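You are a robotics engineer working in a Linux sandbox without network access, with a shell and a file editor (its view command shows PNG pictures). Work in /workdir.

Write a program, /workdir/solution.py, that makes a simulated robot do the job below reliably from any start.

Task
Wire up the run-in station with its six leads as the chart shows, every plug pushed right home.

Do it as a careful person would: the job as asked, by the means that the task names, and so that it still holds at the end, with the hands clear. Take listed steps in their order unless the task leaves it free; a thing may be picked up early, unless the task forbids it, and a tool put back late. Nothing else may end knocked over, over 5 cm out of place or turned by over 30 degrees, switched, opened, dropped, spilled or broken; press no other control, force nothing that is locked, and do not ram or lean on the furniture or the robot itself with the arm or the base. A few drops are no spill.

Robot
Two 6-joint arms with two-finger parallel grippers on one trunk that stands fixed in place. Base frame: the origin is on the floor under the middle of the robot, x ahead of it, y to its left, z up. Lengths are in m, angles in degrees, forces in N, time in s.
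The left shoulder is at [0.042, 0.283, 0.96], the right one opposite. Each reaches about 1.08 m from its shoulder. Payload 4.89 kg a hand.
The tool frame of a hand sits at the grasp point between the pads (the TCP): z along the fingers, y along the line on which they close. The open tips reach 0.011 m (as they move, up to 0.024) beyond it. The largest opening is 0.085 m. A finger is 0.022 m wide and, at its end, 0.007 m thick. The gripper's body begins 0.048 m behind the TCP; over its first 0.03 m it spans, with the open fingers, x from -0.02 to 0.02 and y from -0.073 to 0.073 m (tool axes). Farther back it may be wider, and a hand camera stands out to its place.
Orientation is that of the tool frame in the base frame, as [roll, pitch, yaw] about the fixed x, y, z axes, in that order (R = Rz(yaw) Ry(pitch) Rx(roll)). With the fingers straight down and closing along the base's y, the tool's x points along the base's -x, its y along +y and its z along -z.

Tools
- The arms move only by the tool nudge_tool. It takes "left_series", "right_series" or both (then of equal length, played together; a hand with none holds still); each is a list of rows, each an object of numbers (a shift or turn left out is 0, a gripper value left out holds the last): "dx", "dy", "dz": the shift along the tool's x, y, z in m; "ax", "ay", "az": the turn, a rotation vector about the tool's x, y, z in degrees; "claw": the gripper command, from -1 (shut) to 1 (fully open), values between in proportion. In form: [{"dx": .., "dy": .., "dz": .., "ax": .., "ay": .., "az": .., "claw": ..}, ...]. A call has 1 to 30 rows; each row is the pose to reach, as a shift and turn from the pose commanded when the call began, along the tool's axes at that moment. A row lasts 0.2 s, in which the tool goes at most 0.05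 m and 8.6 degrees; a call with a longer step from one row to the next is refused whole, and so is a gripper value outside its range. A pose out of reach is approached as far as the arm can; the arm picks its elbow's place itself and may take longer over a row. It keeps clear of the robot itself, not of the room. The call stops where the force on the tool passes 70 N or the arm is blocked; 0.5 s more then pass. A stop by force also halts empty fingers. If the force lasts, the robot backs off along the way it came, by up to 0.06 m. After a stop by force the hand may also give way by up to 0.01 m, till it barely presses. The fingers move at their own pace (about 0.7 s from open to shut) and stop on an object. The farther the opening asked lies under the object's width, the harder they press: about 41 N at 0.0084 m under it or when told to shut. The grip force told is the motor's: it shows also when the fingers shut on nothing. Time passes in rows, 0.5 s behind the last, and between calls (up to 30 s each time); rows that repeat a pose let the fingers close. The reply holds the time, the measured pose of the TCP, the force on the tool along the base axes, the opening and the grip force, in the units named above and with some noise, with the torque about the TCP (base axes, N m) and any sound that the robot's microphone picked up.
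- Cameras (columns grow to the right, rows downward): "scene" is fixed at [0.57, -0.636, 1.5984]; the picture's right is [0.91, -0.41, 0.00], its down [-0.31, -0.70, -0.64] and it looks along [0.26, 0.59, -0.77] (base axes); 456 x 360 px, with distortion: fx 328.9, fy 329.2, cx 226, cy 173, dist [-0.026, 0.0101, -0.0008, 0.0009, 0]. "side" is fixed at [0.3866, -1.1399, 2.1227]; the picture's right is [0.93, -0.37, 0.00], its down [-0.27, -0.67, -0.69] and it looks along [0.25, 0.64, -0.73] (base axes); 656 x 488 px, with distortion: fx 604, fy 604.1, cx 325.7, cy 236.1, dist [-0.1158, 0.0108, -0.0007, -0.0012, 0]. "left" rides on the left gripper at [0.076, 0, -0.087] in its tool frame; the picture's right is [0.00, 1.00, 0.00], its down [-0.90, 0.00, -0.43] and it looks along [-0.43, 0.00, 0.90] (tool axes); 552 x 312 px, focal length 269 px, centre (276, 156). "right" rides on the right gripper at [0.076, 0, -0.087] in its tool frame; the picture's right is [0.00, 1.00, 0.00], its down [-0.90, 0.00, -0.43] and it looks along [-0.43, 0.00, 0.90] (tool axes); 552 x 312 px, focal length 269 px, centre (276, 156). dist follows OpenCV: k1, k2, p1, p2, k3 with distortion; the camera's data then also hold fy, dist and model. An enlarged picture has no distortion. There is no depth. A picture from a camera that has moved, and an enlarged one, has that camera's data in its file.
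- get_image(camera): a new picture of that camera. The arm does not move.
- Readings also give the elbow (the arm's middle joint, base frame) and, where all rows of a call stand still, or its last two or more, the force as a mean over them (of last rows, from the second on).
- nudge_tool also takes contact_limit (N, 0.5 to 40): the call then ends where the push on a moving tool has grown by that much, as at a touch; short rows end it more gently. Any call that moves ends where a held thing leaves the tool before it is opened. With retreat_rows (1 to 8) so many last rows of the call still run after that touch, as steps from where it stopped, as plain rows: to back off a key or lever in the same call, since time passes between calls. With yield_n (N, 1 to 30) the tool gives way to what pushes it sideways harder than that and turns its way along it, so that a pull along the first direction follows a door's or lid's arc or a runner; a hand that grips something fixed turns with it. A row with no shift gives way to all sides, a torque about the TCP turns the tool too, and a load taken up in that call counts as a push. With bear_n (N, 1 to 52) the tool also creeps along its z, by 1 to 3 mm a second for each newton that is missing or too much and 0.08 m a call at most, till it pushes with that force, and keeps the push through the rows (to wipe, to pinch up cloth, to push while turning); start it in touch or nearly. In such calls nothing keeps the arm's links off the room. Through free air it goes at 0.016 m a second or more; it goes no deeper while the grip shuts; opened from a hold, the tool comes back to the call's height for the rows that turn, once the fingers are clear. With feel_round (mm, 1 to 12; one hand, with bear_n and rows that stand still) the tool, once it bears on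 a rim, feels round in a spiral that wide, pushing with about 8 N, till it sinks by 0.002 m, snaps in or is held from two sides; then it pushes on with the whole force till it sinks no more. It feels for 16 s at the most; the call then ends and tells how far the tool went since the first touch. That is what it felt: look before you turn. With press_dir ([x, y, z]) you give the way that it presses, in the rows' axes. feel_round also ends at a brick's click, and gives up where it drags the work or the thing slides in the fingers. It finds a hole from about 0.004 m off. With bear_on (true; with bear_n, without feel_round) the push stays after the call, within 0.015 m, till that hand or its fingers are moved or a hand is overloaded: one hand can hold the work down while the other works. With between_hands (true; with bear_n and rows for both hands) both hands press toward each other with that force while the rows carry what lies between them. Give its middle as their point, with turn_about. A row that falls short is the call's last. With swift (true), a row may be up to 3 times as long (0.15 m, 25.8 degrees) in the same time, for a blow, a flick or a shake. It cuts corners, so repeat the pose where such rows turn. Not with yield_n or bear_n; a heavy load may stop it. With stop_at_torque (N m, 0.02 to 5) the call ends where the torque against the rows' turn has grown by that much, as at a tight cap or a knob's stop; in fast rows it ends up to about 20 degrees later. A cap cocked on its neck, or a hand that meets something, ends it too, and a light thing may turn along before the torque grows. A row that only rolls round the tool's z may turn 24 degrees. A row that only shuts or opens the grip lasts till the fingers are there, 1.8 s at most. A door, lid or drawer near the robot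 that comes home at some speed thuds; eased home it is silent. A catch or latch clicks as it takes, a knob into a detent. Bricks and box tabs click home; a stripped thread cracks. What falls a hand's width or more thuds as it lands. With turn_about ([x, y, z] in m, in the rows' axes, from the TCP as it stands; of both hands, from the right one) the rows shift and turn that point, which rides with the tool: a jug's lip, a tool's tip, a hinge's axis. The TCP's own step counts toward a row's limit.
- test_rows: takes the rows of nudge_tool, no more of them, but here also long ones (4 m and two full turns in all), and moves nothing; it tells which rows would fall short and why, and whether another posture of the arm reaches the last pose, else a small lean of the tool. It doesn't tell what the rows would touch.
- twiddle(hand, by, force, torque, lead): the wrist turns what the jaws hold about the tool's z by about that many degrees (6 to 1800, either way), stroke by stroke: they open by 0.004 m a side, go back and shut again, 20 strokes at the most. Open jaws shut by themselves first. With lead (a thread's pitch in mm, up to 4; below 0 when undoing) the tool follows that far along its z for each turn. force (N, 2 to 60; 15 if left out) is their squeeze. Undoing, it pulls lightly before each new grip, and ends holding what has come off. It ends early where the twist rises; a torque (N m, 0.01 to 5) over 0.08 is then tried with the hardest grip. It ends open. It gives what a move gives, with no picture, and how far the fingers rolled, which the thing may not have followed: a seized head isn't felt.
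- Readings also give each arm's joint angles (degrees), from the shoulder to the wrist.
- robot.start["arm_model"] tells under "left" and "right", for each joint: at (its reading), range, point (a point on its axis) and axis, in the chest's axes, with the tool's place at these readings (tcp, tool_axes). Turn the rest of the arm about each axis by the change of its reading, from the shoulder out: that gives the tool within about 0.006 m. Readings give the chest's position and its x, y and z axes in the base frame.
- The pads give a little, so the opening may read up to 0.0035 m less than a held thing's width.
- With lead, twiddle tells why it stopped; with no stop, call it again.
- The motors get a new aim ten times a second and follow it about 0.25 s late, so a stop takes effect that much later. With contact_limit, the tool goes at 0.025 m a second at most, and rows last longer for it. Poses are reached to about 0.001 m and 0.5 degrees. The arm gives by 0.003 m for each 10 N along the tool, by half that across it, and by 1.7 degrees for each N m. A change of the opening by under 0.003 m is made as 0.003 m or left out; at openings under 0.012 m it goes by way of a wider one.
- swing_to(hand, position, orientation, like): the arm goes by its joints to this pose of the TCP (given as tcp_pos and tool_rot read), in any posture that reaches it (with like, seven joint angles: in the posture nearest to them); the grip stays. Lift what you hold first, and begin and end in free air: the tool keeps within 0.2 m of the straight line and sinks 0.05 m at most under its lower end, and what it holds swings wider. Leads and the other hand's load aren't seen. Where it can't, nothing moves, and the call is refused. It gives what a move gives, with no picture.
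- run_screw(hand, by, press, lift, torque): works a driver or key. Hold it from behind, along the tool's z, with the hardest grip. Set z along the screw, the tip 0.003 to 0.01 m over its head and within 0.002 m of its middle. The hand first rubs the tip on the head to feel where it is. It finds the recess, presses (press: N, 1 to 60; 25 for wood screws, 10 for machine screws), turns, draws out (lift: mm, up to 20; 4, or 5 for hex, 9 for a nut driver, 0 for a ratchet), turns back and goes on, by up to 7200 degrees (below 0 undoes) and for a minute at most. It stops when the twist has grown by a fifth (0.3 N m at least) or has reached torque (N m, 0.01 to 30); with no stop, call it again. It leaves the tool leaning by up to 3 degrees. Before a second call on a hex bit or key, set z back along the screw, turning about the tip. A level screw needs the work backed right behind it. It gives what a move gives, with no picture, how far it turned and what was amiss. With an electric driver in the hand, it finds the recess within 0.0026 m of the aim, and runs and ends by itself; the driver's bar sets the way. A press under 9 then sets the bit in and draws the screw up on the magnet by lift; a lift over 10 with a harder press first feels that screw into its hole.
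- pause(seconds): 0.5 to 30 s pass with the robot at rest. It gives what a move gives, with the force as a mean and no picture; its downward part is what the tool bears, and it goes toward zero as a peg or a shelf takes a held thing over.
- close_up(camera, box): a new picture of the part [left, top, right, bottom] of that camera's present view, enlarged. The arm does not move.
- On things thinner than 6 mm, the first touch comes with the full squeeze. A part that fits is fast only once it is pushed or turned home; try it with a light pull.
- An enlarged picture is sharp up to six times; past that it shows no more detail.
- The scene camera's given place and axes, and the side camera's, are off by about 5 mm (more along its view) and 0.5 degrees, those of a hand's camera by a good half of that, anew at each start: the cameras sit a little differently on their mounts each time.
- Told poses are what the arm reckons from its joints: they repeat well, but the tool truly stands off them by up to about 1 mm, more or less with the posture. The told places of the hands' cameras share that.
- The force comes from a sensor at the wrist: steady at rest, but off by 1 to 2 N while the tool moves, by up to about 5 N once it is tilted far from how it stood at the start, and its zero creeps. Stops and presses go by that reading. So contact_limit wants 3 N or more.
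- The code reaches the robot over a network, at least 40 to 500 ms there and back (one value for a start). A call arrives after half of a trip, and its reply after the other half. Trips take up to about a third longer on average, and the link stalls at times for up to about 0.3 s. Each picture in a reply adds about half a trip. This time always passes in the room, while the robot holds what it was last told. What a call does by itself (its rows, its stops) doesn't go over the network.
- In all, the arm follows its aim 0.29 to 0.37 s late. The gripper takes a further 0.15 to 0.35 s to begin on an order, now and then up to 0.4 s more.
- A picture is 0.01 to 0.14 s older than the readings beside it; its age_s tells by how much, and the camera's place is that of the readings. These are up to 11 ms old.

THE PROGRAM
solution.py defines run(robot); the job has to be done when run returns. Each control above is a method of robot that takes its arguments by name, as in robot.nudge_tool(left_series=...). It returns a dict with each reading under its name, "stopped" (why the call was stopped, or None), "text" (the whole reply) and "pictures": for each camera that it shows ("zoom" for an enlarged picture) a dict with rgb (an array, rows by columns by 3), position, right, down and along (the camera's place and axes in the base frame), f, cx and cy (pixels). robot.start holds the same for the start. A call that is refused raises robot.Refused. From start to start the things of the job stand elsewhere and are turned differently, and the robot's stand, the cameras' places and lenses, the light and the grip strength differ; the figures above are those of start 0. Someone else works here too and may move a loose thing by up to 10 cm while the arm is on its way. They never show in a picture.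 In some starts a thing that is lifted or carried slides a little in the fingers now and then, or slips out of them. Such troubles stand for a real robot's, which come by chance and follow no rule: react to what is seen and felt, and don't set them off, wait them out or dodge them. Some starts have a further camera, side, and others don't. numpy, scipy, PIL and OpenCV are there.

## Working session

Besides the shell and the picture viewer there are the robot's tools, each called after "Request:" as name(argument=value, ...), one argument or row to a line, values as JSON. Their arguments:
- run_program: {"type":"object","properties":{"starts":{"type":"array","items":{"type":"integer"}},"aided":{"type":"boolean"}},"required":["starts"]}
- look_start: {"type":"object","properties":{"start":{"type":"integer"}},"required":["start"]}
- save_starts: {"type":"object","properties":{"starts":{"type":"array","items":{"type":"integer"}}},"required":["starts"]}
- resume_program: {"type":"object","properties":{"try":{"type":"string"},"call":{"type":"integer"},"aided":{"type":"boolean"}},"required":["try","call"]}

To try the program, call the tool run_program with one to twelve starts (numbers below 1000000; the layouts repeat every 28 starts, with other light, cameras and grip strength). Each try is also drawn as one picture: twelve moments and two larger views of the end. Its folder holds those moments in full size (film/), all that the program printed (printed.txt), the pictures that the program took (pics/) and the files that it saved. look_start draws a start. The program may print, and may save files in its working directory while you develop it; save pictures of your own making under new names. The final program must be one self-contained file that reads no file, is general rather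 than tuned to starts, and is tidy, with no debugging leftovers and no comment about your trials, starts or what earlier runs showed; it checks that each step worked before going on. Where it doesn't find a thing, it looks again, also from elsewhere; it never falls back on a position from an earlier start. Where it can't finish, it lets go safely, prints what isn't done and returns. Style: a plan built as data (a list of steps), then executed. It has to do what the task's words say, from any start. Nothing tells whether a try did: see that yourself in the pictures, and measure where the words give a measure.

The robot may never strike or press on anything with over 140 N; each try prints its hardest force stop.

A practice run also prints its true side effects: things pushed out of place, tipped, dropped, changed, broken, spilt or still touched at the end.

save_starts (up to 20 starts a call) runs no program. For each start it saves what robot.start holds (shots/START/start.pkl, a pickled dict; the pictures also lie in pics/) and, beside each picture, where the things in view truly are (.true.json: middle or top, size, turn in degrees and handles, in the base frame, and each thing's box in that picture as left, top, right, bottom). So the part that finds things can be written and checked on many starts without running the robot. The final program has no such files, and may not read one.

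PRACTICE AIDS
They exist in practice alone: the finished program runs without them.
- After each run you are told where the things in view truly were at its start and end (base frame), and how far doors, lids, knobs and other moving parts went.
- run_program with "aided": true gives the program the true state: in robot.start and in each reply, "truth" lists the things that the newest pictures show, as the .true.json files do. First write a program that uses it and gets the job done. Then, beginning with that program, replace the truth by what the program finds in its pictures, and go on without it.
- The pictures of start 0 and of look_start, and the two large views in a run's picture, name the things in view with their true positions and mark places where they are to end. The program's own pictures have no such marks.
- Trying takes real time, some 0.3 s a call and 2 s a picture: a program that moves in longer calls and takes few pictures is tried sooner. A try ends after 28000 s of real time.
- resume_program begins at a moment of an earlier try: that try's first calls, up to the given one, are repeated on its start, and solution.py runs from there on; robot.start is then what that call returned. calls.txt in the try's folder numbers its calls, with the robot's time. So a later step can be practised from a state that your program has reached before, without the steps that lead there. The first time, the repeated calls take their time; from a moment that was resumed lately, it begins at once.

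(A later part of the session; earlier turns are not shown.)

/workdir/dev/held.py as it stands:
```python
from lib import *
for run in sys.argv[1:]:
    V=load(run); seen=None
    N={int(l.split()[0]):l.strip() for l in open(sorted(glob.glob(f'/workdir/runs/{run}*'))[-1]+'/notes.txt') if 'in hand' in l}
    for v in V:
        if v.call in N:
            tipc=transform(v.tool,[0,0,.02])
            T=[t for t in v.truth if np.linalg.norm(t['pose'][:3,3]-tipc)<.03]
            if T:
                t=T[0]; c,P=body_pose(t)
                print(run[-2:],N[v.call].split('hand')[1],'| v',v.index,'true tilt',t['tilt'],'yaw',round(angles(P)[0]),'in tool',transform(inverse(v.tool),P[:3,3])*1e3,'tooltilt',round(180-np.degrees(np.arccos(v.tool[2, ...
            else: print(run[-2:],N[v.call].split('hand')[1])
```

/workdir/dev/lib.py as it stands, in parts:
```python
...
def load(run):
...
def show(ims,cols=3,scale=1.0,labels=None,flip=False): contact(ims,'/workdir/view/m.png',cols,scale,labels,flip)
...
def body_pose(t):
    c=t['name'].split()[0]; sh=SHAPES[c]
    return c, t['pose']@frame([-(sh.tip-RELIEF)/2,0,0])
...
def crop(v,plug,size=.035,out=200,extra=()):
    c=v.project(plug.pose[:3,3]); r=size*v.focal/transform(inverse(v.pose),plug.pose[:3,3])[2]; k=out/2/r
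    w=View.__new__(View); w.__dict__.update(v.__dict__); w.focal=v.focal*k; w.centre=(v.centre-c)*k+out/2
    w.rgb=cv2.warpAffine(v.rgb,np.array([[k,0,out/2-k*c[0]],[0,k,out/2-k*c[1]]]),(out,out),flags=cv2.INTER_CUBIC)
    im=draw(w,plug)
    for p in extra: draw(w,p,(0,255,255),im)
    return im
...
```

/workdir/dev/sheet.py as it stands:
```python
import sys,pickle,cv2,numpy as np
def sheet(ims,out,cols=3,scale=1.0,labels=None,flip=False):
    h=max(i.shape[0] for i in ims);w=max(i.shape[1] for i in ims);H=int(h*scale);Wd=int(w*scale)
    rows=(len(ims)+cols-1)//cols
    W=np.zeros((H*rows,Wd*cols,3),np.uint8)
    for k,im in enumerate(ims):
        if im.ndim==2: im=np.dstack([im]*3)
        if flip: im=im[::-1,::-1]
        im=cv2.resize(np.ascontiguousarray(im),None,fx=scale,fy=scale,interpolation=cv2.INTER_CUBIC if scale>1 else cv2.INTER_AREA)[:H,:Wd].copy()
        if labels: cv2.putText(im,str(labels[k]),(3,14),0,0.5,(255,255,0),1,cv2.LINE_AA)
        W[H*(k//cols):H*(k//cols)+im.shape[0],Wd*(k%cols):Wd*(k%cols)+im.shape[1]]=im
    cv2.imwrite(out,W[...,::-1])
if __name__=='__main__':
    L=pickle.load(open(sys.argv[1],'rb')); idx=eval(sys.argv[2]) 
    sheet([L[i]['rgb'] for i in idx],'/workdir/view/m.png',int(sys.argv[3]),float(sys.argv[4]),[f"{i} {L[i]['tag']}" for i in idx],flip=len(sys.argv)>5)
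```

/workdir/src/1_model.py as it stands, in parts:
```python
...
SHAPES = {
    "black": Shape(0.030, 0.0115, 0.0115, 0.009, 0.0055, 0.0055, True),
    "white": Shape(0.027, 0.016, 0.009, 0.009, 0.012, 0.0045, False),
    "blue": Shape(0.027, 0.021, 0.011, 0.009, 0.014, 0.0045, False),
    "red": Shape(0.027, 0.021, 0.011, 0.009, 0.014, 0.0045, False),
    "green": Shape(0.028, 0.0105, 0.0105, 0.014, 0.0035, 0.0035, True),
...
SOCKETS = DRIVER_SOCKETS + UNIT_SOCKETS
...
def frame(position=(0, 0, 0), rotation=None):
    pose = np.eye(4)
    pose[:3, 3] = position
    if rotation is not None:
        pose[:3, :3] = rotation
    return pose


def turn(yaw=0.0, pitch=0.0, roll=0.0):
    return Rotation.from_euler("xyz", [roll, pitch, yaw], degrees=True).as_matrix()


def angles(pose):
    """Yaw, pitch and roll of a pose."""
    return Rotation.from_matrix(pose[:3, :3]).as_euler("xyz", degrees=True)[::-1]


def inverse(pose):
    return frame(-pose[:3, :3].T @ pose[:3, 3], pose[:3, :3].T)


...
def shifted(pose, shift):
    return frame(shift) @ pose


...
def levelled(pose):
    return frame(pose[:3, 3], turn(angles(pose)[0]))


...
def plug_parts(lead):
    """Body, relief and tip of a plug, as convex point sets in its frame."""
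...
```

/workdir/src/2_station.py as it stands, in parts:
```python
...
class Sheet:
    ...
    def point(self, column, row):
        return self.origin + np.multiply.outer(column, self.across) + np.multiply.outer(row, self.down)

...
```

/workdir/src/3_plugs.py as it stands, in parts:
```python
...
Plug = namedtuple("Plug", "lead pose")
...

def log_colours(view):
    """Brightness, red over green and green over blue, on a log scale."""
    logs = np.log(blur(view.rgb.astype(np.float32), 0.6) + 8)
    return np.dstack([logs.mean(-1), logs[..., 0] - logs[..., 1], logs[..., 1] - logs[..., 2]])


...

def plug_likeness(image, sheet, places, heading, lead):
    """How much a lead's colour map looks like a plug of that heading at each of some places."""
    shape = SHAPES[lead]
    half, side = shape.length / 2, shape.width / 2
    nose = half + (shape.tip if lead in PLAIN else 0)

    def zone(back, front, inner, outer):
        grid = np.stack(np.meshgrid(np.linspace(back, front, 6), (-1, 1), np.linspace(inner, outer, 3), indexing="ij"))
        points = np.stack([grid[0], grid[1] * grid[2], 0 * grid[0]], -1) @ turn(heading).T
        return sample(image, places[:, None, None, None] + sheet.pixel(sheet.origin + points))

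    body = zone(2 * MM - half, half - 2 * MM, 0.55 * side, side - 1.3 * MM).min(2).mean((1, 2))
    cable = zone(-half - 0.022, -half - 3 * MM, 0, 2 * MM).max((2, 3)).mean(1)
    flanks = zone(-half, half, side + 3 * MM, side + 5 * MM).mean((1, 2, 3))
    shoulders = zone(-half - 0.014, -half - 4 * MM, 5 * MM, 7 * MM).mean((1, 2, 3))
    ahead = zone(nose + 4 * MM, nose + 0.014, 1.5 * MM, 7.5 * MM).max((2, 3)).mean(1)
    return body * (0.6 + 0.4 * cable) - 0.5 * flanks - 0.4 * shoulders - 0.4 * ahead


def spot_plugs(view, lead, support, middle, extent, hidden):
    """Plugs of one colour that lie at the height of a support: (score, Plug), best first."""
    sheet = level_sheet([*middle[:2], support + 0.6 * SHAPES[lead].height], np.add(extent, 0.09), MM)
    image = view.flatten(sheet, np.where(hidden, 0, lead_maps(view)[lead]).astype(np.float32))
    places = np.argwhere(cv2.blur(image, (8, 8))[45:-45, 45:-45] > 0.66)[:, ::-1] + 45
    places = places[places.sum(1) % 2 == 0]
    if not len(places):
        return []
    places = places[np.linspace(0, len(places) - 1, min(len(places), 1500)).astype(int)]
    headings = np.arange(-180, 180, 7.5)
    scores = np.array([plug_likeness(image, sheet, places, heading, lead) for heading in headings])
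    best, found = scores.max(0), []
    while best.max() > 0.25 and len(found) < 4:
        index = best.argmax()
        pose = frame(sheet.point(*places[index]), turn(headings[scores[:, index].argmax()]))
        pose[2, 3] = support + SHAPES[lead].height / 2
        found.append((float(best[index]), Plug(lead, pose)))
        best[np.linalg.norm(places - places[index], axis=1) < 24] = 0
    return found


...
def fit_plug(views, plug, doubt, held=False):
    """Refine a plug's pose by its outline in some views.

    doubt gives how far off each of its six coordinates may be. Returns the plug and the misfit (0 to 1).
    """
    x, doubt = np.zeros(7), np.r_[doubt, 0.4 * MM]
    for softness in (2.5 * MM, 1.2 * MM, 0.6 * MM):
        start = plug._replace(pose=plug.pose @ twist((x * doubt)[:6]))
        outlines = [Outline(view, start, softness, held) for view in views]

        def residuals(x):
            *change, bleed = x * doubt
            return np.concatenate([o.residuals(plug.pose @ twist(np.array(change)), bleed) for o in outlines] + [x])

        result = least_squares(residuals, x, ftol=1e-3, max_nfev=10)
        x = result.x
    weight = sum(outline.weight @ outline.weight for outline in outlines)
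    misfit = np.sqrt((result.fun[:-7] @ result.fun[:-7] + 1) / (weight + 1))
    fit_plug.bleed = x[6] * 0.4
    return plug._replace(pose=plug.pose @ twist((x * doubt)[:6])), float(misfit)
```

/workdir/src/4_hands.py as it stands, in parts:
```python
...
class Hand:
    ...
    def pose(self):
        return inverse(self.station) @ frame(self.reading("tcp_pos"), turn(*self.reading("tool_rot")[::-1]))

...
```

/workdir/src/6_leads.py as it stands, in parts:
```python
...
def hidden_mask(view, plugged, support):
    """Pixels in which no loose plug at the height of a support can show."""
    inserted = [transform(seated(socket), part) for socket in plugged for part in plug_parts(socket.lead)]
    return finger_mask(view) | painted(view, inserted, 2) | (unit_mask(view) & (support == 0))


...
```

```bash
cd /workdir/runs && awk '$1>=560 && $1<=640' 015_start28/moves.txt | cut -c1-190 | head -75
```

```text
560 1190.5 l insert<connect [-147.1   62.   130.7] [-2.1 16.8 -1.5] F [ 0.8 -0.8  0.4] g 16.8 28.8
562 1193.9 l carry<aim [-100.8   60.8  108. ] [-2.  20.2 -1.1] F [ 0.5 -1.5  1.4] g 16.8 28.7
564 1195.0 l enter<insert [-100.    61.6  106.7] [-2.  20.2 -1.1] F [ 0.3 -2.   1. ] g 16.8 28.7
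565 1196.1 l steady_force<enter [-100.    61.6  106.9] [-2.  20.2 -1.1] F [-0.2 -1.5  0.8] g 16.8 28.5
566 1197.6 l enter<insert [-98.4  61.9 105. ] [-2.  20.1 -1.2] F [ 0.5 -1.   1.5] g 16.8 28.9
567 1199.1 l enter<insert [-96.7  63.4 103.4] [-2.  20.1 -1.2] F [ 0.4 -1.6  1.2] g 16.8 29.2
568 1200.6 l enter<insert [-95.2  63.8 102.4] [-2.  19.9 -1.3] F [ 0.7 -0.8  1.4] g 16.8 28.8
569 1213.3 l enter<insert [-93.7  64.9 102.3] [-2.  19.7 -1.4] F [ 0.2 -2.   0.8] g 16.8 28.8
570 1216.2 l insert<connect [-161.9   64.   142.1] [-2.  19.7 -1.4] F [ 0.6 -1.2 -0.1] g 16.8 28.2
571 1217.3 l recover<run [-161.9   64.   142. ] [-2.  19.7 -1.4] F [ 0.7 -1.2  0. ] g 16.8 28.6
572 1222.2 l touch_down<lay_down [-162.    63.9   43.1] [-2.  19.7 -1.4] F [ 0.3 -1.7  0.7] g 16.8 29.0
573 1223.8 l touch_down<lay_down [-162.1   63.9   37.9] [-2.  19.7 -1.4] F [ 0.1 -1.4  3. ] g 16.8 28.9 stopped in row 5 (left hand): the force on the tool changed by as much as was asked; t
574 1224.9 l lay_down<recover [-162.    64.2   38.8] [-2.  19.7 -1.4] F [ 0.5 -1.3  1.8] g 16.8 28.7
575 1226.8 l set_gap<let_go [-162.    64.2   38.8] [-2.  19.7 -1.4] F [ 0.5 -1.5  1.7] g 22.3 0.0
576 1228.9 l let_go<lay_down [-151.7   64.2  117. ] [-2.  19.7 -1.4] F [-0.4 -0.9  1. ] g 22.3 0.1
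577 1231.5 l travel<look [-116.6  340.5  329. ] [0.1 8.2 0. ] F [ 0.7 -0.5  0.8] g 85.1 0.0
579 1234.4 l travel<look [-153.4   -0.3  318.2] [ 0.2  0.3 -0.2] F [0.8 0.7 0.6] g 85.1 0.0
581 1238.3 l park<make_room [-406.3  550.4  401.5] [-0.4 -0.3  0.2] F [ 0.6  0.1 -0.6] g 85.1 0.0
582 1240.8 r travel<look [-117.  -340.2  328.6] [ 0.   8.2 -0. ] F [-1.7 -0.3  1.1] g 84.9 0.1
584 1243.6 r travel<look [-204.  -345.1  141.7] [54.8  0.1  0.1] F [-0.6  0.3  1.3] g 84.9 0.0
586 1247.6 r travel<look [-203.4 -322.9  141.8] [-54.9  -0.1   0.2] F [-1.3  0.4  1.2] g 84.9 0.1
588 1249.7 r travel<hover [-196.2 -326.3  105.8] [-89.9 -10.2  -0. ] F [-1.6  0.3  1.9] g 19.6 0.1
589 1251.4 r hover<connect [-196.9 -325.7   55.2] [-89.9  -9.7   0.2] F [-1.2  0.7  2.1] g 19.6 0.0
591 1253.2 r touch_down<close_on [-196.8 -325.1   43.6] [-89.8 -10.1  -0.2] F [-0.7  0.2  1.8] g 19.6 0.1
592 1256.0 r touch_down<close_on [-196.8 -325.1   26.7] [-90.3 -10.1  -0.1] F [-1.4  1.5  3.3] g 19.6 0.1 stopped in row 11 (right hand): the force on the tool changed by as much as was aske
593 1257.1 r close_on<connect [-196.6 -325.3   27.8] [-90.3 -10.1  -0.2] F [-1.3  0.9  2.3] g 19.6 0.1
594 1259.0 r set_gap<close_on [-196.6 -325.4   27.7] [-90.3 -10.1  -0.2] F [-1.4  0.9  2.2] g 14.7 28.9
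595 1262.8 r carry<carry_to [-196.9 -325.2  100.4] [-90.3 -10.1  -0.2] F [-1.5  0.7  1.1] g 14.7 28.1
596 1267.9 r carry<carry_to [-104.3 -372.   100.9] [ -0.4 -10.3   0.1] F [-2.2  0.9  0.2] g 15.2 28.5
598 1271.9 r carry<aim [ -53.8 -372.4   55.3] [ 0.5 -7.  -0. ] F [-2.   1.3  0.8] g 15.2 28.9
600 1273.6 r enter<insert [ -37.  -371.5   54.7] [ 0. -7.  0.] F [-1.5  0.9  1.1] g 15.2 28.8
601 1274.7 r steady_force<enter [ -37.  -371.5   54.8] [ 0. -7.  0.] F [-1.6  0.8  1.2] g 15.2 28.6
602 1278.1 r enter<insert [ -25.7 -371.4   55.4] [ 0.  -7.1  0. ] F [-1.8  1.2  3. ] g 15.2 29.0 stopped in row 14 (right hand): the force on the tool changed by as much as was asked; the
603 1281.3 r press_home<insert [ -21.8 -371.3   55.5] [ 0.  -7.   0.1] F [-1.5  0.5  1.4] g 14.7 28.9 heard: snap stopped in row 13 (right hand): the force on the tool changed by as much as 
604 1284.1 r press_home<insert [ -21.1 -371.3   55. ] [ 0.  -6.1  0.2] F [-5.9  2.2  3.2] g 14.7 28.6 stopped in row 11 (right hand): the force on the tool changed by as much as was asked; t
605 1285.2 r steady_force<ease_off [ -21.5 -371.2   54.6] [ 0.  -6.8 -0. ] F [-6.  -0.   2.6] g 14.7 29.2
606 1286.3 r ease_off<insert [ -21.6 -371.2   54.5] [ 0. -7. -0.] F [-2.1  0.7  1. ] g 14.7 29.0
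607 1287.4 r steady_force<ease_off [ -21.6 -371.2   54.5] [ 0.  -7.1 -0. ] F [-2.1  0.5  0.5] g 14.7 28.9
608 1289.3 r set_gap<let_go [ -21.6 -371.2   54.5] [ 0.  -7.1 -0. ] F [-2.2  0.7  0.8] g 20.0 0.0
609 1291.4 r let_go<insert [ -24.4 -371.7  134.2] [ 0.  -7.1 -0. ] F [-1.4  0.4  0.4] g 20.0 0.0
610 1293.1 r travel<look [   2.5 -371.9  158.5] [0.  0.1 0.1] F [-1.7  0.4  1.3] g 84.9 0.1
612 1296.3 r travel<look [-157.8  -48.3  141.6] [55.1 -0.2 -0.2] F [-1.5  0.6  0.7] g 84.9 0.1
614 1300.3 r travel<look [-160.4  -85.8  140.8] [-55.3   0.1  -0.2] F [-0.8  1.   1.1] g 84.9 0.0
616 1304.2 r travel<look [-159.1 -114.2  141.9] [55.3  0.1 -0. ] F [-0.8  0.6  0.6] g 84.9 0.0
618 1308.2 r travel<look [-159.3  -89.6  141.4] [-55.1   0.    0.1] F [-1.5 -0.1  0.7] g 84.9 0.0
620 1310.9 r travel<look [-116.5 -102.   328.9] [-0.2  8.  -0. ] F [-0.8  0.4  1.4] g 84.9 0.2
622 1313.6 r travel<hover [-155.6  -92.3  104. ] [-68.3   0.   -0.1] F [-0.7  0.7  0.6] g 16.3 0.0
623 1315.3 r hover<set_free [-155.4  -91.4   54.1] [-67.7   0.3   0.2] F [-0.5  0.1  0.6] g 16.3 0.1
625 1317.2 r touch_down<close_on [-156.6  -91.6   44.1] [-68.2   0.   -0.3] F [-0.8  1.2  0.9] g 16.3 0.0
626 1319.8 r touch_down<close_on [-156.8  -90.5   29.1] [-68.2  -0.4   0. ] F [-1.6  1.1  2.3] g 16.3 0.0 stopped in row 10 (right hand): the force on the tool changed by as much as was aske
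627 1321.0 r close_on<set_free [-156.9  -90.6   29.3] [-68.2  -0.4   0. ] F [-1.2  0.9  1.6] g 16.3 0.0
628 1322.8 r set_gap<close_on [-156.9  -90.6   29.4] [-68.2  -0.4   0. ] F [-1.4  0.4  1.6] g 11.5 28.7
629 1326.8 r carry<carry_to [-157.1  -90.4   99.2] [-68.2  -0.4   0. ] F [-1.4  0.9  0.5] g 11.5 28.8
630 1330.2 r carry<carry_to [-178.6  -31.2   99.2] [-68.2   0.1   0.1] F [-0.9  0.2  0.5] g 11.5 28.5
631 1333.5 r touch_down<lay_down [-178.2  -31.2   40.4] [-68.2   0.1   0.1] F [-0.3  0.6  1.3] g 11.5 29.2
632 1336.1 r touch_down<lay_down [-178.6  -31.1   27.2] [-68.2   0.1   0.1] F [-0.5  0.5  1.5] g 11.5 28.7 stopped in row 10 (right hand): the force on the tool changed by as much as was ask
633 1337.3 r lay_down<move_aside [-178.6  -31.3   28. ] [-68.2   0.1   0.1] F [-0.8  0.3  1.4] g 11.5 29.1
634 1339.2 r set_gap<let_go [-178.6  -31.3   28.1] [-68.2   0.1   0.1] F [-0.6  0.4  1.5] g 16.8 0.3
635 1341.3 r let_go<lay_down [-178.6  -31.   108. ] [-68.2   0.1   0.1] F [-1.  -0.   0.8] g 16.8 0.0
636 1345.4 r travel<look [-183.1  -52.   141.4] [54.9 -0.2  0.1] F [-1.   0.7  1. ] g 84.9 0.1
638 1349.4 r travel<look [-175.8  -31.6  141.1] [-54.8  -0.2  -0.1] F [-1.3  0.2  0.8] g 84.9 0.0
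640 1351.7 r travel<hover [-173.7  -39.2  106.4] [-34.8  -9.9  -0.1] F [-1.7  1.   1. ] g 16.1 0.1
```

```bash
cd /workdir && cp -r src dev/src_015 && python - <<'EOF'
import re
p='src/3_plugs.py'; s=open(p).read()
s=s.replace('''def log_colours(view):''','''def on_edge(plug):
    return abs(plug.pose[2, 1]) > 0.7


def girth(plug):
    """A plug's width and height as it lies: flat, rolled or on its edge."""
    body = plug_parts(plug.lead)[0] * [0, 1, 1] @ (inverse(levelled(plug.pose)) @ plug.pose)[:3, :3].T
    return 2 * body[:, 1].max(), 2 * body[:, 2].max()


def laid(lead, place, heading, roll, support):
    """A plug that lies on a support."""
    plug = Plug(lead, frame([*place[:2], support], turn(heading, 0, roll)))
    return plug._replace(pose=shifted(plug.pose, [0, 0, girth(plug)[1] / 2]))


def log_colours(view):''')
s=s.replace('''def plug_likeness(image, sheet, places, heading, lead):
    """How much a lead's colour map looks like a plug of that heading at each of some places."""
    shape = SHAPES[lead]
    half, side = shape.length / 2, shape.width / 2''','''def plug_likeness(image, sheet, places, lead, heading, roll):
    """How much a lead's colour map looks like a plug, flat or on edge, at each of some places."""
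    shape = SHAPES[lead]
    half, side = shape.length / 2, (shape.height if roll else shape.width) / 2''')
s=s.replace('''    return body * (0.6 + 0.4 * cable) - 0.5 * flanks - 0.4 * shoulders - 0.4 * ahead
''','''    return body * (0.6 + 0.4 * cable) - 0.5 * flanks - 0.4 * shoulders - 0.4 * ahead - (0.2 if roll else 0)
''')
s=s.replace('''    headings = np.arange(-180, 180, 7.5)
    scores = np.array([plug_likeness(image, sheet, places, heading, lead) for heading in headings])
''','''    stances = list(product(np.arange(-180, 180, 7.5), (0,) if SHAPES[lead].round else (0, 90)))
    scores = np.array([plug_likeness(image, sheet, places, lead, *stance) for stance in stances])
''')
s=s.replace('''        pose = frame(sheet.point(*places[index]), turn(headings[scores[:, index].argmax()]))
        pose[2, 3] = support + SHAPES[lead].height / 2
        found.append((float(best[index]), Plug(lead, pose)))
''','''        plug = laid(lead, sheet.point(*places[index]), *stances[scores[:, index].argmax()], support)
        found.append((float(best[index]), plug))
''')
s=s.replace("    fit_plug.bleed = x[6] * 0.4\n","")
open(p,'w').write(s)
EOF
cat > dev/t9.py <<'EOF'
from lib import *
# scores of true and false sightings in survey views
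for run in sys.argv[1:]:
    V=load(run); good=[];bad=[];missed=[]
    for v in V:
        if 'survey' not in v.tag: continue
        sup=v.point[2]; P=[s for s in SOCKETS if s.name in v.plugged]
        hid=hidden_mask(v,P,sup); T=[body_pose(t) for t in v.truth]
        for lead in SHAPES:
            if lead=='yellow': continue
            F=spot_plugs(v,lead,sup,v.point,(.54,.30),hid)
            for sc,p in F:
                ok=any(c==lead and np.linalg.norm(q[:2,3]-p.pose[:2,3])<.015 for c,q in T)
                if sup>0 and p.pose[0,3]<-.01: continue
                (good if ok else bad).append((round(sc,2),lead,v.index,int(sup>0),int(on_edge(p)),(p.pose[:2,3]*1e3).round().astype(int).tolist()))
    print(run,len(good),'lowest good',sorted(good)[:8]); print('  edge good',[g for g in good if g[4]][:10]); print('  pct',np.percentile([g[0] for g in good],[5,25,50])*100); print('  highest bad',sorted(bad)[::-1][:10])
EOF
cd dev && time python t9.py 015_start28 015_start35 015_start29
```

```text
015_start28 126 lowest good [(0.41, 'white', 230, 0, 0, [-31, 287]), (0.46, 'black', 200, 0, 0, [-37, 385]), (0.66, 'black', 229, 0, 0, [-90, 34]), (0.7, 'green', 229, 0, 0, [-96, -70]), (0.73, 'black', 216, 0, 0, [-156, 70]), (0.74, 'white', 127, 0, 0, [-177, 17]), (0.77, 'black', 127, 0, 0, [-127, -23]), (0.77, 'green', 218, 0, 0, [-96, -70])]
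  edge good []
  pct [77.  86.2 93. ]
  highest bad [(0.45, 'white', 216, 0, 0, [-41, 289]), (0.37, 'black', 230, 0, 0, [-48, 382]), (0.35, 'black', 216, 0, 0, [-48, 382]), (0.25, 'white', 15, 0, 0, [-198, -332])]
015_start35 123 lowest good [(0.36, 'green', 105, 0, 0, [-124, -280]), (0.37, 'green', 48, 0, 0, [-118, -270]), (0.4, 'red', 102, 0, 1, [-119, 283]), (0.45, 'green', 55, 0, 0, [-118, -270]), (0.57, 'green', 16, 0, 0, [-117, -269]), (0.57, 'red', 138, 0, 1, [-121, 281]), (0.58, 'black', 102, 0, 0, [-99, 475]), (0.58, 'black', 138, 0, 0, [-126, 486])]
  edge good [(0.79, 'red', 96, 0, 1, [-124, 290]), (0.4, 'red', 102, 0, 1, [-119, 283]), (0.79, 'red', 103, 0, 1, [-122, 296]), (0.78, 'red', 131, 0, 1, [-124, 290]), (0.78, 'red', 137, 0, 1, [-120, 296]), (0.57, 'red', 138, 0, 1, [-121, 281]), (0.79, 'white', 159, 0, 1, [-120, -32]), (0.77, 'white', 160, 0, 1, [-136, 386]), (0.79, 'white', 169, 0, 1, [-120, -32]), (0.78, 'white', 170, 0, 1, [-135, 385])]
  pct [58. 79. 88.]
  highest bad [(0.82, 'black', 135, 0, 0, [-248, -766]), (0.8, 'white', 101, 1, 1, [73, 317]), (0.78, 'white', 171, 1, 1, [92, 272]), (0.77, 'white', 171, 1, 1, [73, 317]), (0.77, 'white', 171, 1, 1, [71, 253]), (0.77, 'white', 161, 1, 1, [73, 317]), (0.77, 'white', 161, 1, 1, [71, 253]), (0.76, 'white', 132, 1, 1, [93, 297]), (0.76, 'white', 132, 1, 1, [73, 253]), (0.76, 'white', 101, 1, 1, [73, 253])]
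015_start29 184 lowest good [(0.25, 'black', 207, 0, 0, [-38, 76]), (0.25, 'green', 199, 0, 0, [-31, -287]), (0.26, 'green', 187, 0, 0, [-30, -286]), (0.28, 'black', 197, 0, 0, [-38, 76]), (0.28, 'black', 202, 0, 0, [-38, 76]), (0.29, 'green', 230, 0, 0, [-26, -284]), (0.3, 'green', 215, 0, 0, [-30, -286]), (0.32, 'black', 189, 0, 0, [-32, 70])]
  edge good [(0.72, 'white', 117, 0, 1, [-25, 295]), (0.57, 'white', 126, 0, 1, [-132, -182])]
  pct [34.2 87.  94. ]
  highest bad [(0.36, 'black', 91, 0, 0, [-174, 270]), (0.33, 'black', 98, 0, 0, [-174, 270]), (0.3, 'white', 97, 0, 0, [-246, -590]), (0.3, 'black', 49, 0, 0, [-175, 269]), (0.3, 'black', 16, 0, 0, [-174, 270]), (0.29, 'black', 213, 0, 0, [-43, 77]), (0.29, 'black', 42, 0, 0, [-174, 270]), (0.28, 'white', 108, 0, 0, [-245, -267]), (0.28, 'black', 145, 0, 0, [-44, 86]), (0.28, 'black', 108, 0, 0, [-44, 86])]
real	1m32.920s
user	1m31.317s
sys	0m1.099s
```

```bash
cd /workdir/dev && python held.py 015_start28 015_start29 015_start35 | grep -E "blue|red|white" | awk '{print $1,$2,$(NF-11),$(NF-10),$(NF-9),$(NF-8),$(NF-7),$(NF-6)}' | cut -c1-60 | head -40; grep -E "snap" ../runs/015_start*/moves.txt | cut -c15-130 | head -30
cat > t10.py <<'EOF'
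from lib import *
# examine fits with roll hypotheses
ims=[];lab=[]
for run in sys.argv[1:]:
    V=load(run); N=[l.split() for l in open(sorted(glob.glob(f'/workdir/runs/{run}*'))[-1]+'/notes.txt') if 'examined' in l]
    for n in N:
        k=int(n[1][1:]); lead=n[3]; views=V[k-2:k]
        if SHAPES[lead].round: continue
        P=[s for s in SOCKETS if s.name in views[1].plugged]
        F=spot_plugs(views[1],lead,0,views[1].point,(.12,.12),hidden_mask(views[1],P,0))
        if not F: continue
        sc,p=F[0]; R=[]
        t=time.time()
        for roll in (0,90,45,-45):
            q,m=fit_plug(views,laid(lead,p.pose[:3,3],angles(p.pose)[0],roll,0),(.004,.004,.003,8,5,10)); R.append((m,q))
        m,q=min(R,key=lambda r:r[0])
        T=[t for t in views[1].truth if np.linalg.norm(t['pose'][:2,3]-q.pose[:2,3])<.015]
        print(run[-2:],k,lead,round(sc,2),int(on_edge(p)),[int(r[0]*100) for r in R],q.pose[2,3].round(4)*1e3,angles(q.pose)[1:], (round(T[0]['pose'][2,3]*1e3,1),T[0]['tilt']) if T else '')
        if m>.16 or abs(angles(q.pose)[2])>12: ims+=[crop(v,q) for v in views]; lab+=[f'{run[-2:]} {k}','']
show(ims,8,1,lab,True)
EOF
time python t10.py 015_start28 015_start29 015_start35
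```

```text
28 white true tilt 90 yaw -1 in
28 white true tilt 69 yaw 0 in
28 white true tilt 62 yaw 0 in
28 blue true tilt 89 yaw 1 in
28 red true tilt 90 yaw 0 in
28 white true tilt 90 yaw 1 in
28 white true tilt 68 yaw -5 in
28 white true tilt 63 yaw -4 in
28 red tilt 88 yaw 1 in tool
28 blue tilt 90 yaw 0 in tool
28 white true tilt 90 yaw 0 in
28 white true tilt 90 yaw 2 in
28 white true tilt 69 yaw -3 in
28 white true tilt 62 yaw -4 in
29 blue true tilt 90 yaw 1 in
29 red true tilt 88 yaw 0 in
29 white true tilt 90 yaw 0 in
29 blue true tilt 90 yaw 0 in
29 white true tilt 89 yaw 0 in
29 red true tilt 90 yaw 0 in
35 blue true tilt 88 yaw 0 in
35 red true tilt 83 yaw -1 in
35 blue true tilt 90 yaw 0 in
art28/moves.txt:360 758.2 r press_home<insert [-21.8  19.8  57.5] [-0.3 -7.1 -0.2] F [-21.4  -3.6   3.4] g 21.2 28.7
art28/moves.txt:388 812.9 r press_home<insert [-20.7 -18.4  57.7] [ 0.1 -7.3  0.2] F [-29.9  -3.    3.2] g 20.7 29.2
art28/moves.txt:418 882.4 r press_home<insert [-22.4 -94.2  56.2] [-0.4 -5.9  0. ] F [-5.6  1.2  2.9] g 14.7 28.2 he
art28/moves.txt:603 1281.3 r press_home<insert [ -21.8 -371.3   55.5] [ 0.  -7.   0.1] F [-1.5  0.5  1.4] g 14.7 28.
art28/moves.txt:789 1688.0 l press_home<insert [-14.4 182.8  57.9] [-1.  -3.1  0.3] F [-36.    2.4   1. ] g 21.2 28.
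art28/moves.txt:857 1816.8 r press_home<insert [ -18.8 -182.4   56.6] [ 0.1 -5.9  0. ] F [-37.9  -3.8   3. ] g 20.7 
art29/moves.txt:213 409.4 l press_home<insert [-20.8  19.4  57.5] [-0.1 -5.5  0.4] F [-0.7  0.3  1.3] g 20.7 29.1 he
art29/moves.txt:281 553.2 r press_home<insert [-21.  -19.1  57. ] [ 0.5 -8.8  0. ] F [-23.3  -2.7  -0.1] g 21.3 28.7
art29/moves.txt:675 1357.2 r press_home<insert [ -21.4 -182.8   58.4] [ 0.3 -5.8  0.1] F [-20.3  -1.8   3.6] g 21.3 
art29/moves.txt:843 1694.0 l press_home<insert [-20.7 183.4  56.8] [-0.3 -6.4  0.3] F [-20.1   1.    3.6] g 21.3 28.
art35/moves.txt:219 431.2 l press_home<insert [-21.6 -94.8  53.7] [-0.4 -8.   0.7] F [-29.7   6.6   2.3] g 15.2 40.9
art35/moves.txt:270 540.4 l press_home<insert [-20.9  19.4  57.3] [ 0.  -7.6  0.3] F [-23.2   4.2   3.6] g 20.8 40.3
art35/moves.txt:320 643.5 r press_home<insert [-22.5 -18.7  55.8] [  0.5 -14.    0.4] F [-19.6  -3.8   1.6] g 20.8 4
art35/moves.txt:440 908.3 r press_home<insert [ -17.8 -279.2   59.3] [ 0.7 -4.6 -0.2] F [-5.3 -0.   3. ] g 10.7 40.8
art35/moves.txt:557 1151.4 r press_home<insert [ -20.9 -371.4   57.1] [-0.  -2.4 -0.1] F [-22.8  -0.1   5.3] g 14.7 
art35/moves.txt:586 1208.1 r press_home<insert [ -19.  -182.    58.2] [-0.  -3.5 -0.4] F [-26.   -1.7   5.5] g 20.8 
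28 51 white 1.0 0 [12, 17, 16, 12] 5.8999999999999995 [1.8 1.1] (np.float64(5.2), 90)
28 55 white 1.0 0 [11, 15, 15, 13] 5.1000000000000005 [1.7 2. ] (np.float64(4.9), 90)
28 87 blue 1.0 0 [13, 26, 21, 16] 6.6 [-1.8 -7.7] (np.float64(6.2), 90)
28 91 blue 1.0 0 [14, 23, 15, 20] 6.3 [-0.2  2.6] (np.float64(7.2), 89)
28 95 blue 1.0 0 [13, 23, 16, 17] 5.8999999999999995 [0.1 4.2] (np.float64(7.2), 89)
28 101 red 1.0 0 [13, 26, 22, 23] 6.3 [0.5 4.7] (np.float64(5.9), 90)
28 107 yellow 0.98 0 [15, 19, 25, 23] 6.5 [ 1.5 -3.1] 
28 131 white 0.7 0 [13, 24, 14, 15] 5.3 [1.1 1.9] (np.float64(6.2), 90)
28 135 white 1.0 0 [14, 24, 9, 11] 6.8 [ 0.3 23.5] (np.float64(8.2), 90)
28 147 yellow 0.99 0 [11, 15, 18, 20] 6.3 [-0.7  3.7] 
28 185 red 1.0 0 [14, 25, 23, 26] 6.2 [ 0. -5.] (np.float64(6.2), 90)
28 189 red 1.0 0 [12, 25, 13, 25] 6.2 [ 1.7 -0.9] (np.float64(7.2), 88)
28 205 blue 0.97 0 [15, 27, 29, 24] 6.5 [0.7 7.3] (np.float64(5.9), 90)
28 211 white 1.0 0 [14, 20, 17, 17] 5.0 [-1.3  2.8] (np.float64(5.2), 90)
28 221 white 0.9 0 [12, 21, 10, 11] 5.7 [-0.5 20.4] (np.float64(6.9), 90)
29 53 blue 1.0 0 [21, 29, 25, 23] 6.5 [-1.2 -7.4] (np.float64(6.2), 90)
29 57 blue 1.0 0 [19, 31, 19, 29] 8.1 [-0.5  4.5] (np.float64(9.2), 87)
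29 61 blue 1.0 0 [17, 30, 24, 20] 6.8999999999999995 [-3.5 -5.5] (np.float64(6.2), 90)
29 67 red 1.0 0 [17, 26, 29, 24] 5.5 [0.3 5.6] (np.float64(6.2), 90)
29 71 red 1.0 0 [13, 22, 23, 18] 5.4 [1.8 4. ] (np.float64(8.0), 87)
29 75 red 1.0 0 [12, 22, 23, 15] 5.4 [2.3 3.7] (np.float64(8.0), 88)
29 81 yellow 0.99 0 [16, 19, 24, 22] 7.1000000000000005 [-1.3 -2.6] 
29 85 yellow 0.96 0 [10, 15, 26, 15] 7.3 [ 0.6 -1.6] 
29 95 white 0.99 0 [11, 16, 14, 15] 6.7 [1.8 3.4] (np.float64(5.2), 90)
29 112 white 1.0 0 [17, 21, 17, 21] 4.6 [-0.6  0. ] (np.float64(5.2), 90)
29 130 yellow 0.99 0 [19, 9, 18, 26] 7.4 [-1.4 91.2] 
29 169 red 0.68 0 [18, 26, 25, 23] 6.4 [-1.1 -5.5] (np.float64(6.2), 90)
29 176 blue 1.0 0 [16, 28, 17, 24] 6.3 [-0.6  5.6] (np.float64(7.0), 90)
29 192 white 1.0 0 [11, 26, 12, 11] 7.1000000000000005 [  0.5 -18.3] (np.float64(7.2), 89)
29 212 white 0.99 0 [12, 21, 16, 15] 7.3 [10.2 -0.1] (np.float64(8.2), 79)
29 218 red 0.49 0 [18, 28, 25, 23] 5.8 [-1.2 -5.4] (np.float64(6.2), 90)
29 221 red 1.0 0 [13, 26, 19, 26] 6.3 [ 0.6 -3. ] (np.float64(6.2), 90)
29 233 white 0.99 0 [13, 20, 16, 15] 7.5 [ 8.  -0.4] (np.float64(8.2), 81)
35 52 white 1.0 0 [15, 17, 18, 15] 6.8 [ -0.5 -29.8] (np.float64(6.1), 90)
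35 59 yellow 0.99 0 [17, 18, 19, 18] 7.4 [-0.8  5. ] 
35 63 yellow 0.93 0 [12, 21, 13, 14] 8.4 [4.2 4.4] 
35 69 blue 1.0 0 [14, 27, 20, 17] 6.1000000000000005 [-0.2 -5.1] (np.float64(7.1), 90)
35 73 blue 1.0 0 [15, 30, 20, 24] 7.4 [ 0.9 -3.9] (np.float64(7.1), 88)
35 79 red 1.0 0 [14, 26, 20, 23] 6.7 [-0.1  3.6] (np.float64(7.1), 90)
35 83 red 1.0 0 [17, 25, 26, 21] 7.3 [4.1 2.5] (np.float64(9.1), 83)
35 141 yellow 1.0 0 [13, 17, 20, 21] 7.1000000000000005 [-0.4  2.9] 
35 147 blue 0.99 0 [18, 27, 28, 25] 5.8 [-0.7  1. ] (np.float64(7.1), 90)
35 153 white 0.66 0 [16, 18, 15, 21] 8.3 [ 1.6 48.2] (np.float64(7.1), 90)
35 156 white 0.78 1 [35, 13, 28, 34] 14.8 [-9.  91.1] (np.float64(15.1), 99)
real	0m58.652s
user	1m46.484s
sys	0m0.534s
```

View /workdir/view/m.png

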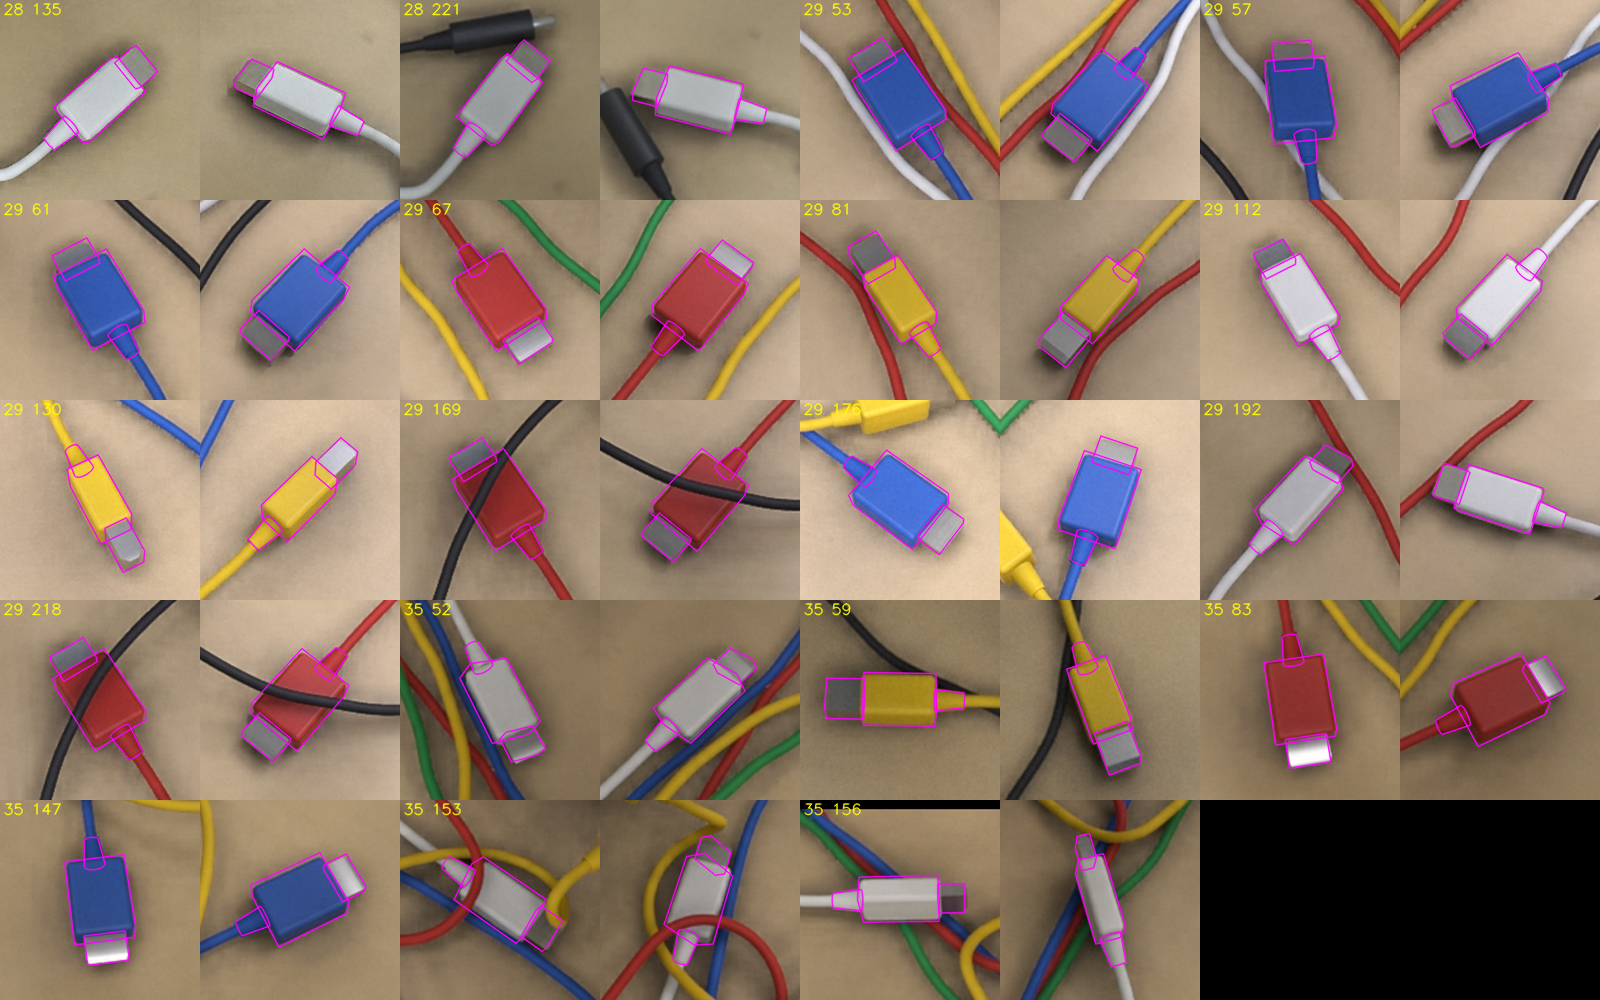

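```bash
cd /workdir/dev && grep -E "white|yellow" ../runs/015_start28/notes.txt | grep -E "in hand|examined" | cut -c1-110 | tail -12; grep -E "yellow|closed" ../runs/015_start29/notes.txt | grep -A2 -E "examined yellow" | cut -c1-110; python lib.py 015_start28 "[137,138,139,223]" 4 0.85
```

```text
532 v135 examined white [-158.2   43.9    6.2] [8.2 1.5 0. ] True 0.0 0.0
542 v137 in hand white [  7.1   0.1  -1.2  -0.2 -26.    2.8] 0.42
551 v139 in hand white [-0.9  0.  -4.9 -0.  -5.1 -0.8] 0.34
561 v141 in hand white [ 0.9 -0.4 -3.8 -0.2 -3.6 -0.3] 0.36
587 v147 examined yellow [-196.5 -335.2    6.1] [-89.7   0.8   0.1] True 0.0 0.0
597 v149 in hand yellow [ 0.4 -0.5  0.1 -0.1 -3.1 -0.2] 0.27
870 v211 examined white [-73.8 471.2   4.7] [59.4 -0.6 -0. ] True 0.0 0.0
880 v213 in hand white [  6.7  -0.   -4.2  -0.2 -27.5   2.3] 0.41
910 v221 examined white [-163.7   41.7    5.3] [20.2  0.6  0. ] True 0.0 0.0
920 v223 in hand white [  6.6  -0.3  -2.3  -0.2 -27.2   1.7] 0.38
929 v225 in hand white [ -0.7  -0.2  -4.3   0.1 -10.2  -0.6] 0.36
939 v227 in hand white [ 1.  -0.4 -4.5 -0.1 -4.8 -0.8] 0.4
294 v81 examined yellow [-63.3 216.7   7.3] [86.5  0.3  0. ] True 141.75 0.0
299 v83 hover yellow [-1.4 -0.2  1.4 -0.  -1.2  0.2] 0.24
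303 v83 closed 4.6 1.3
--
314 v85 examined yellow [-203.3  188.4    7.5] [109.1   1.5   0. ] True 0.0 0.0
317 v86 hover yellow [-1.8 -0.4  1.2 -0.  -1.5  0.9] 0.24
321 v86 closed 1.2 0.7
--
490 v130 examined yellow [-111.7 -328.7    7. ] [-97.5   2.9   0.7] True 0.0 0.0
493 v131 hover yellow [-0.3  0.2 -3.4 -0.  -0.8 -1.1] 0.42
497 v131 closed 1.9 -1.1
```

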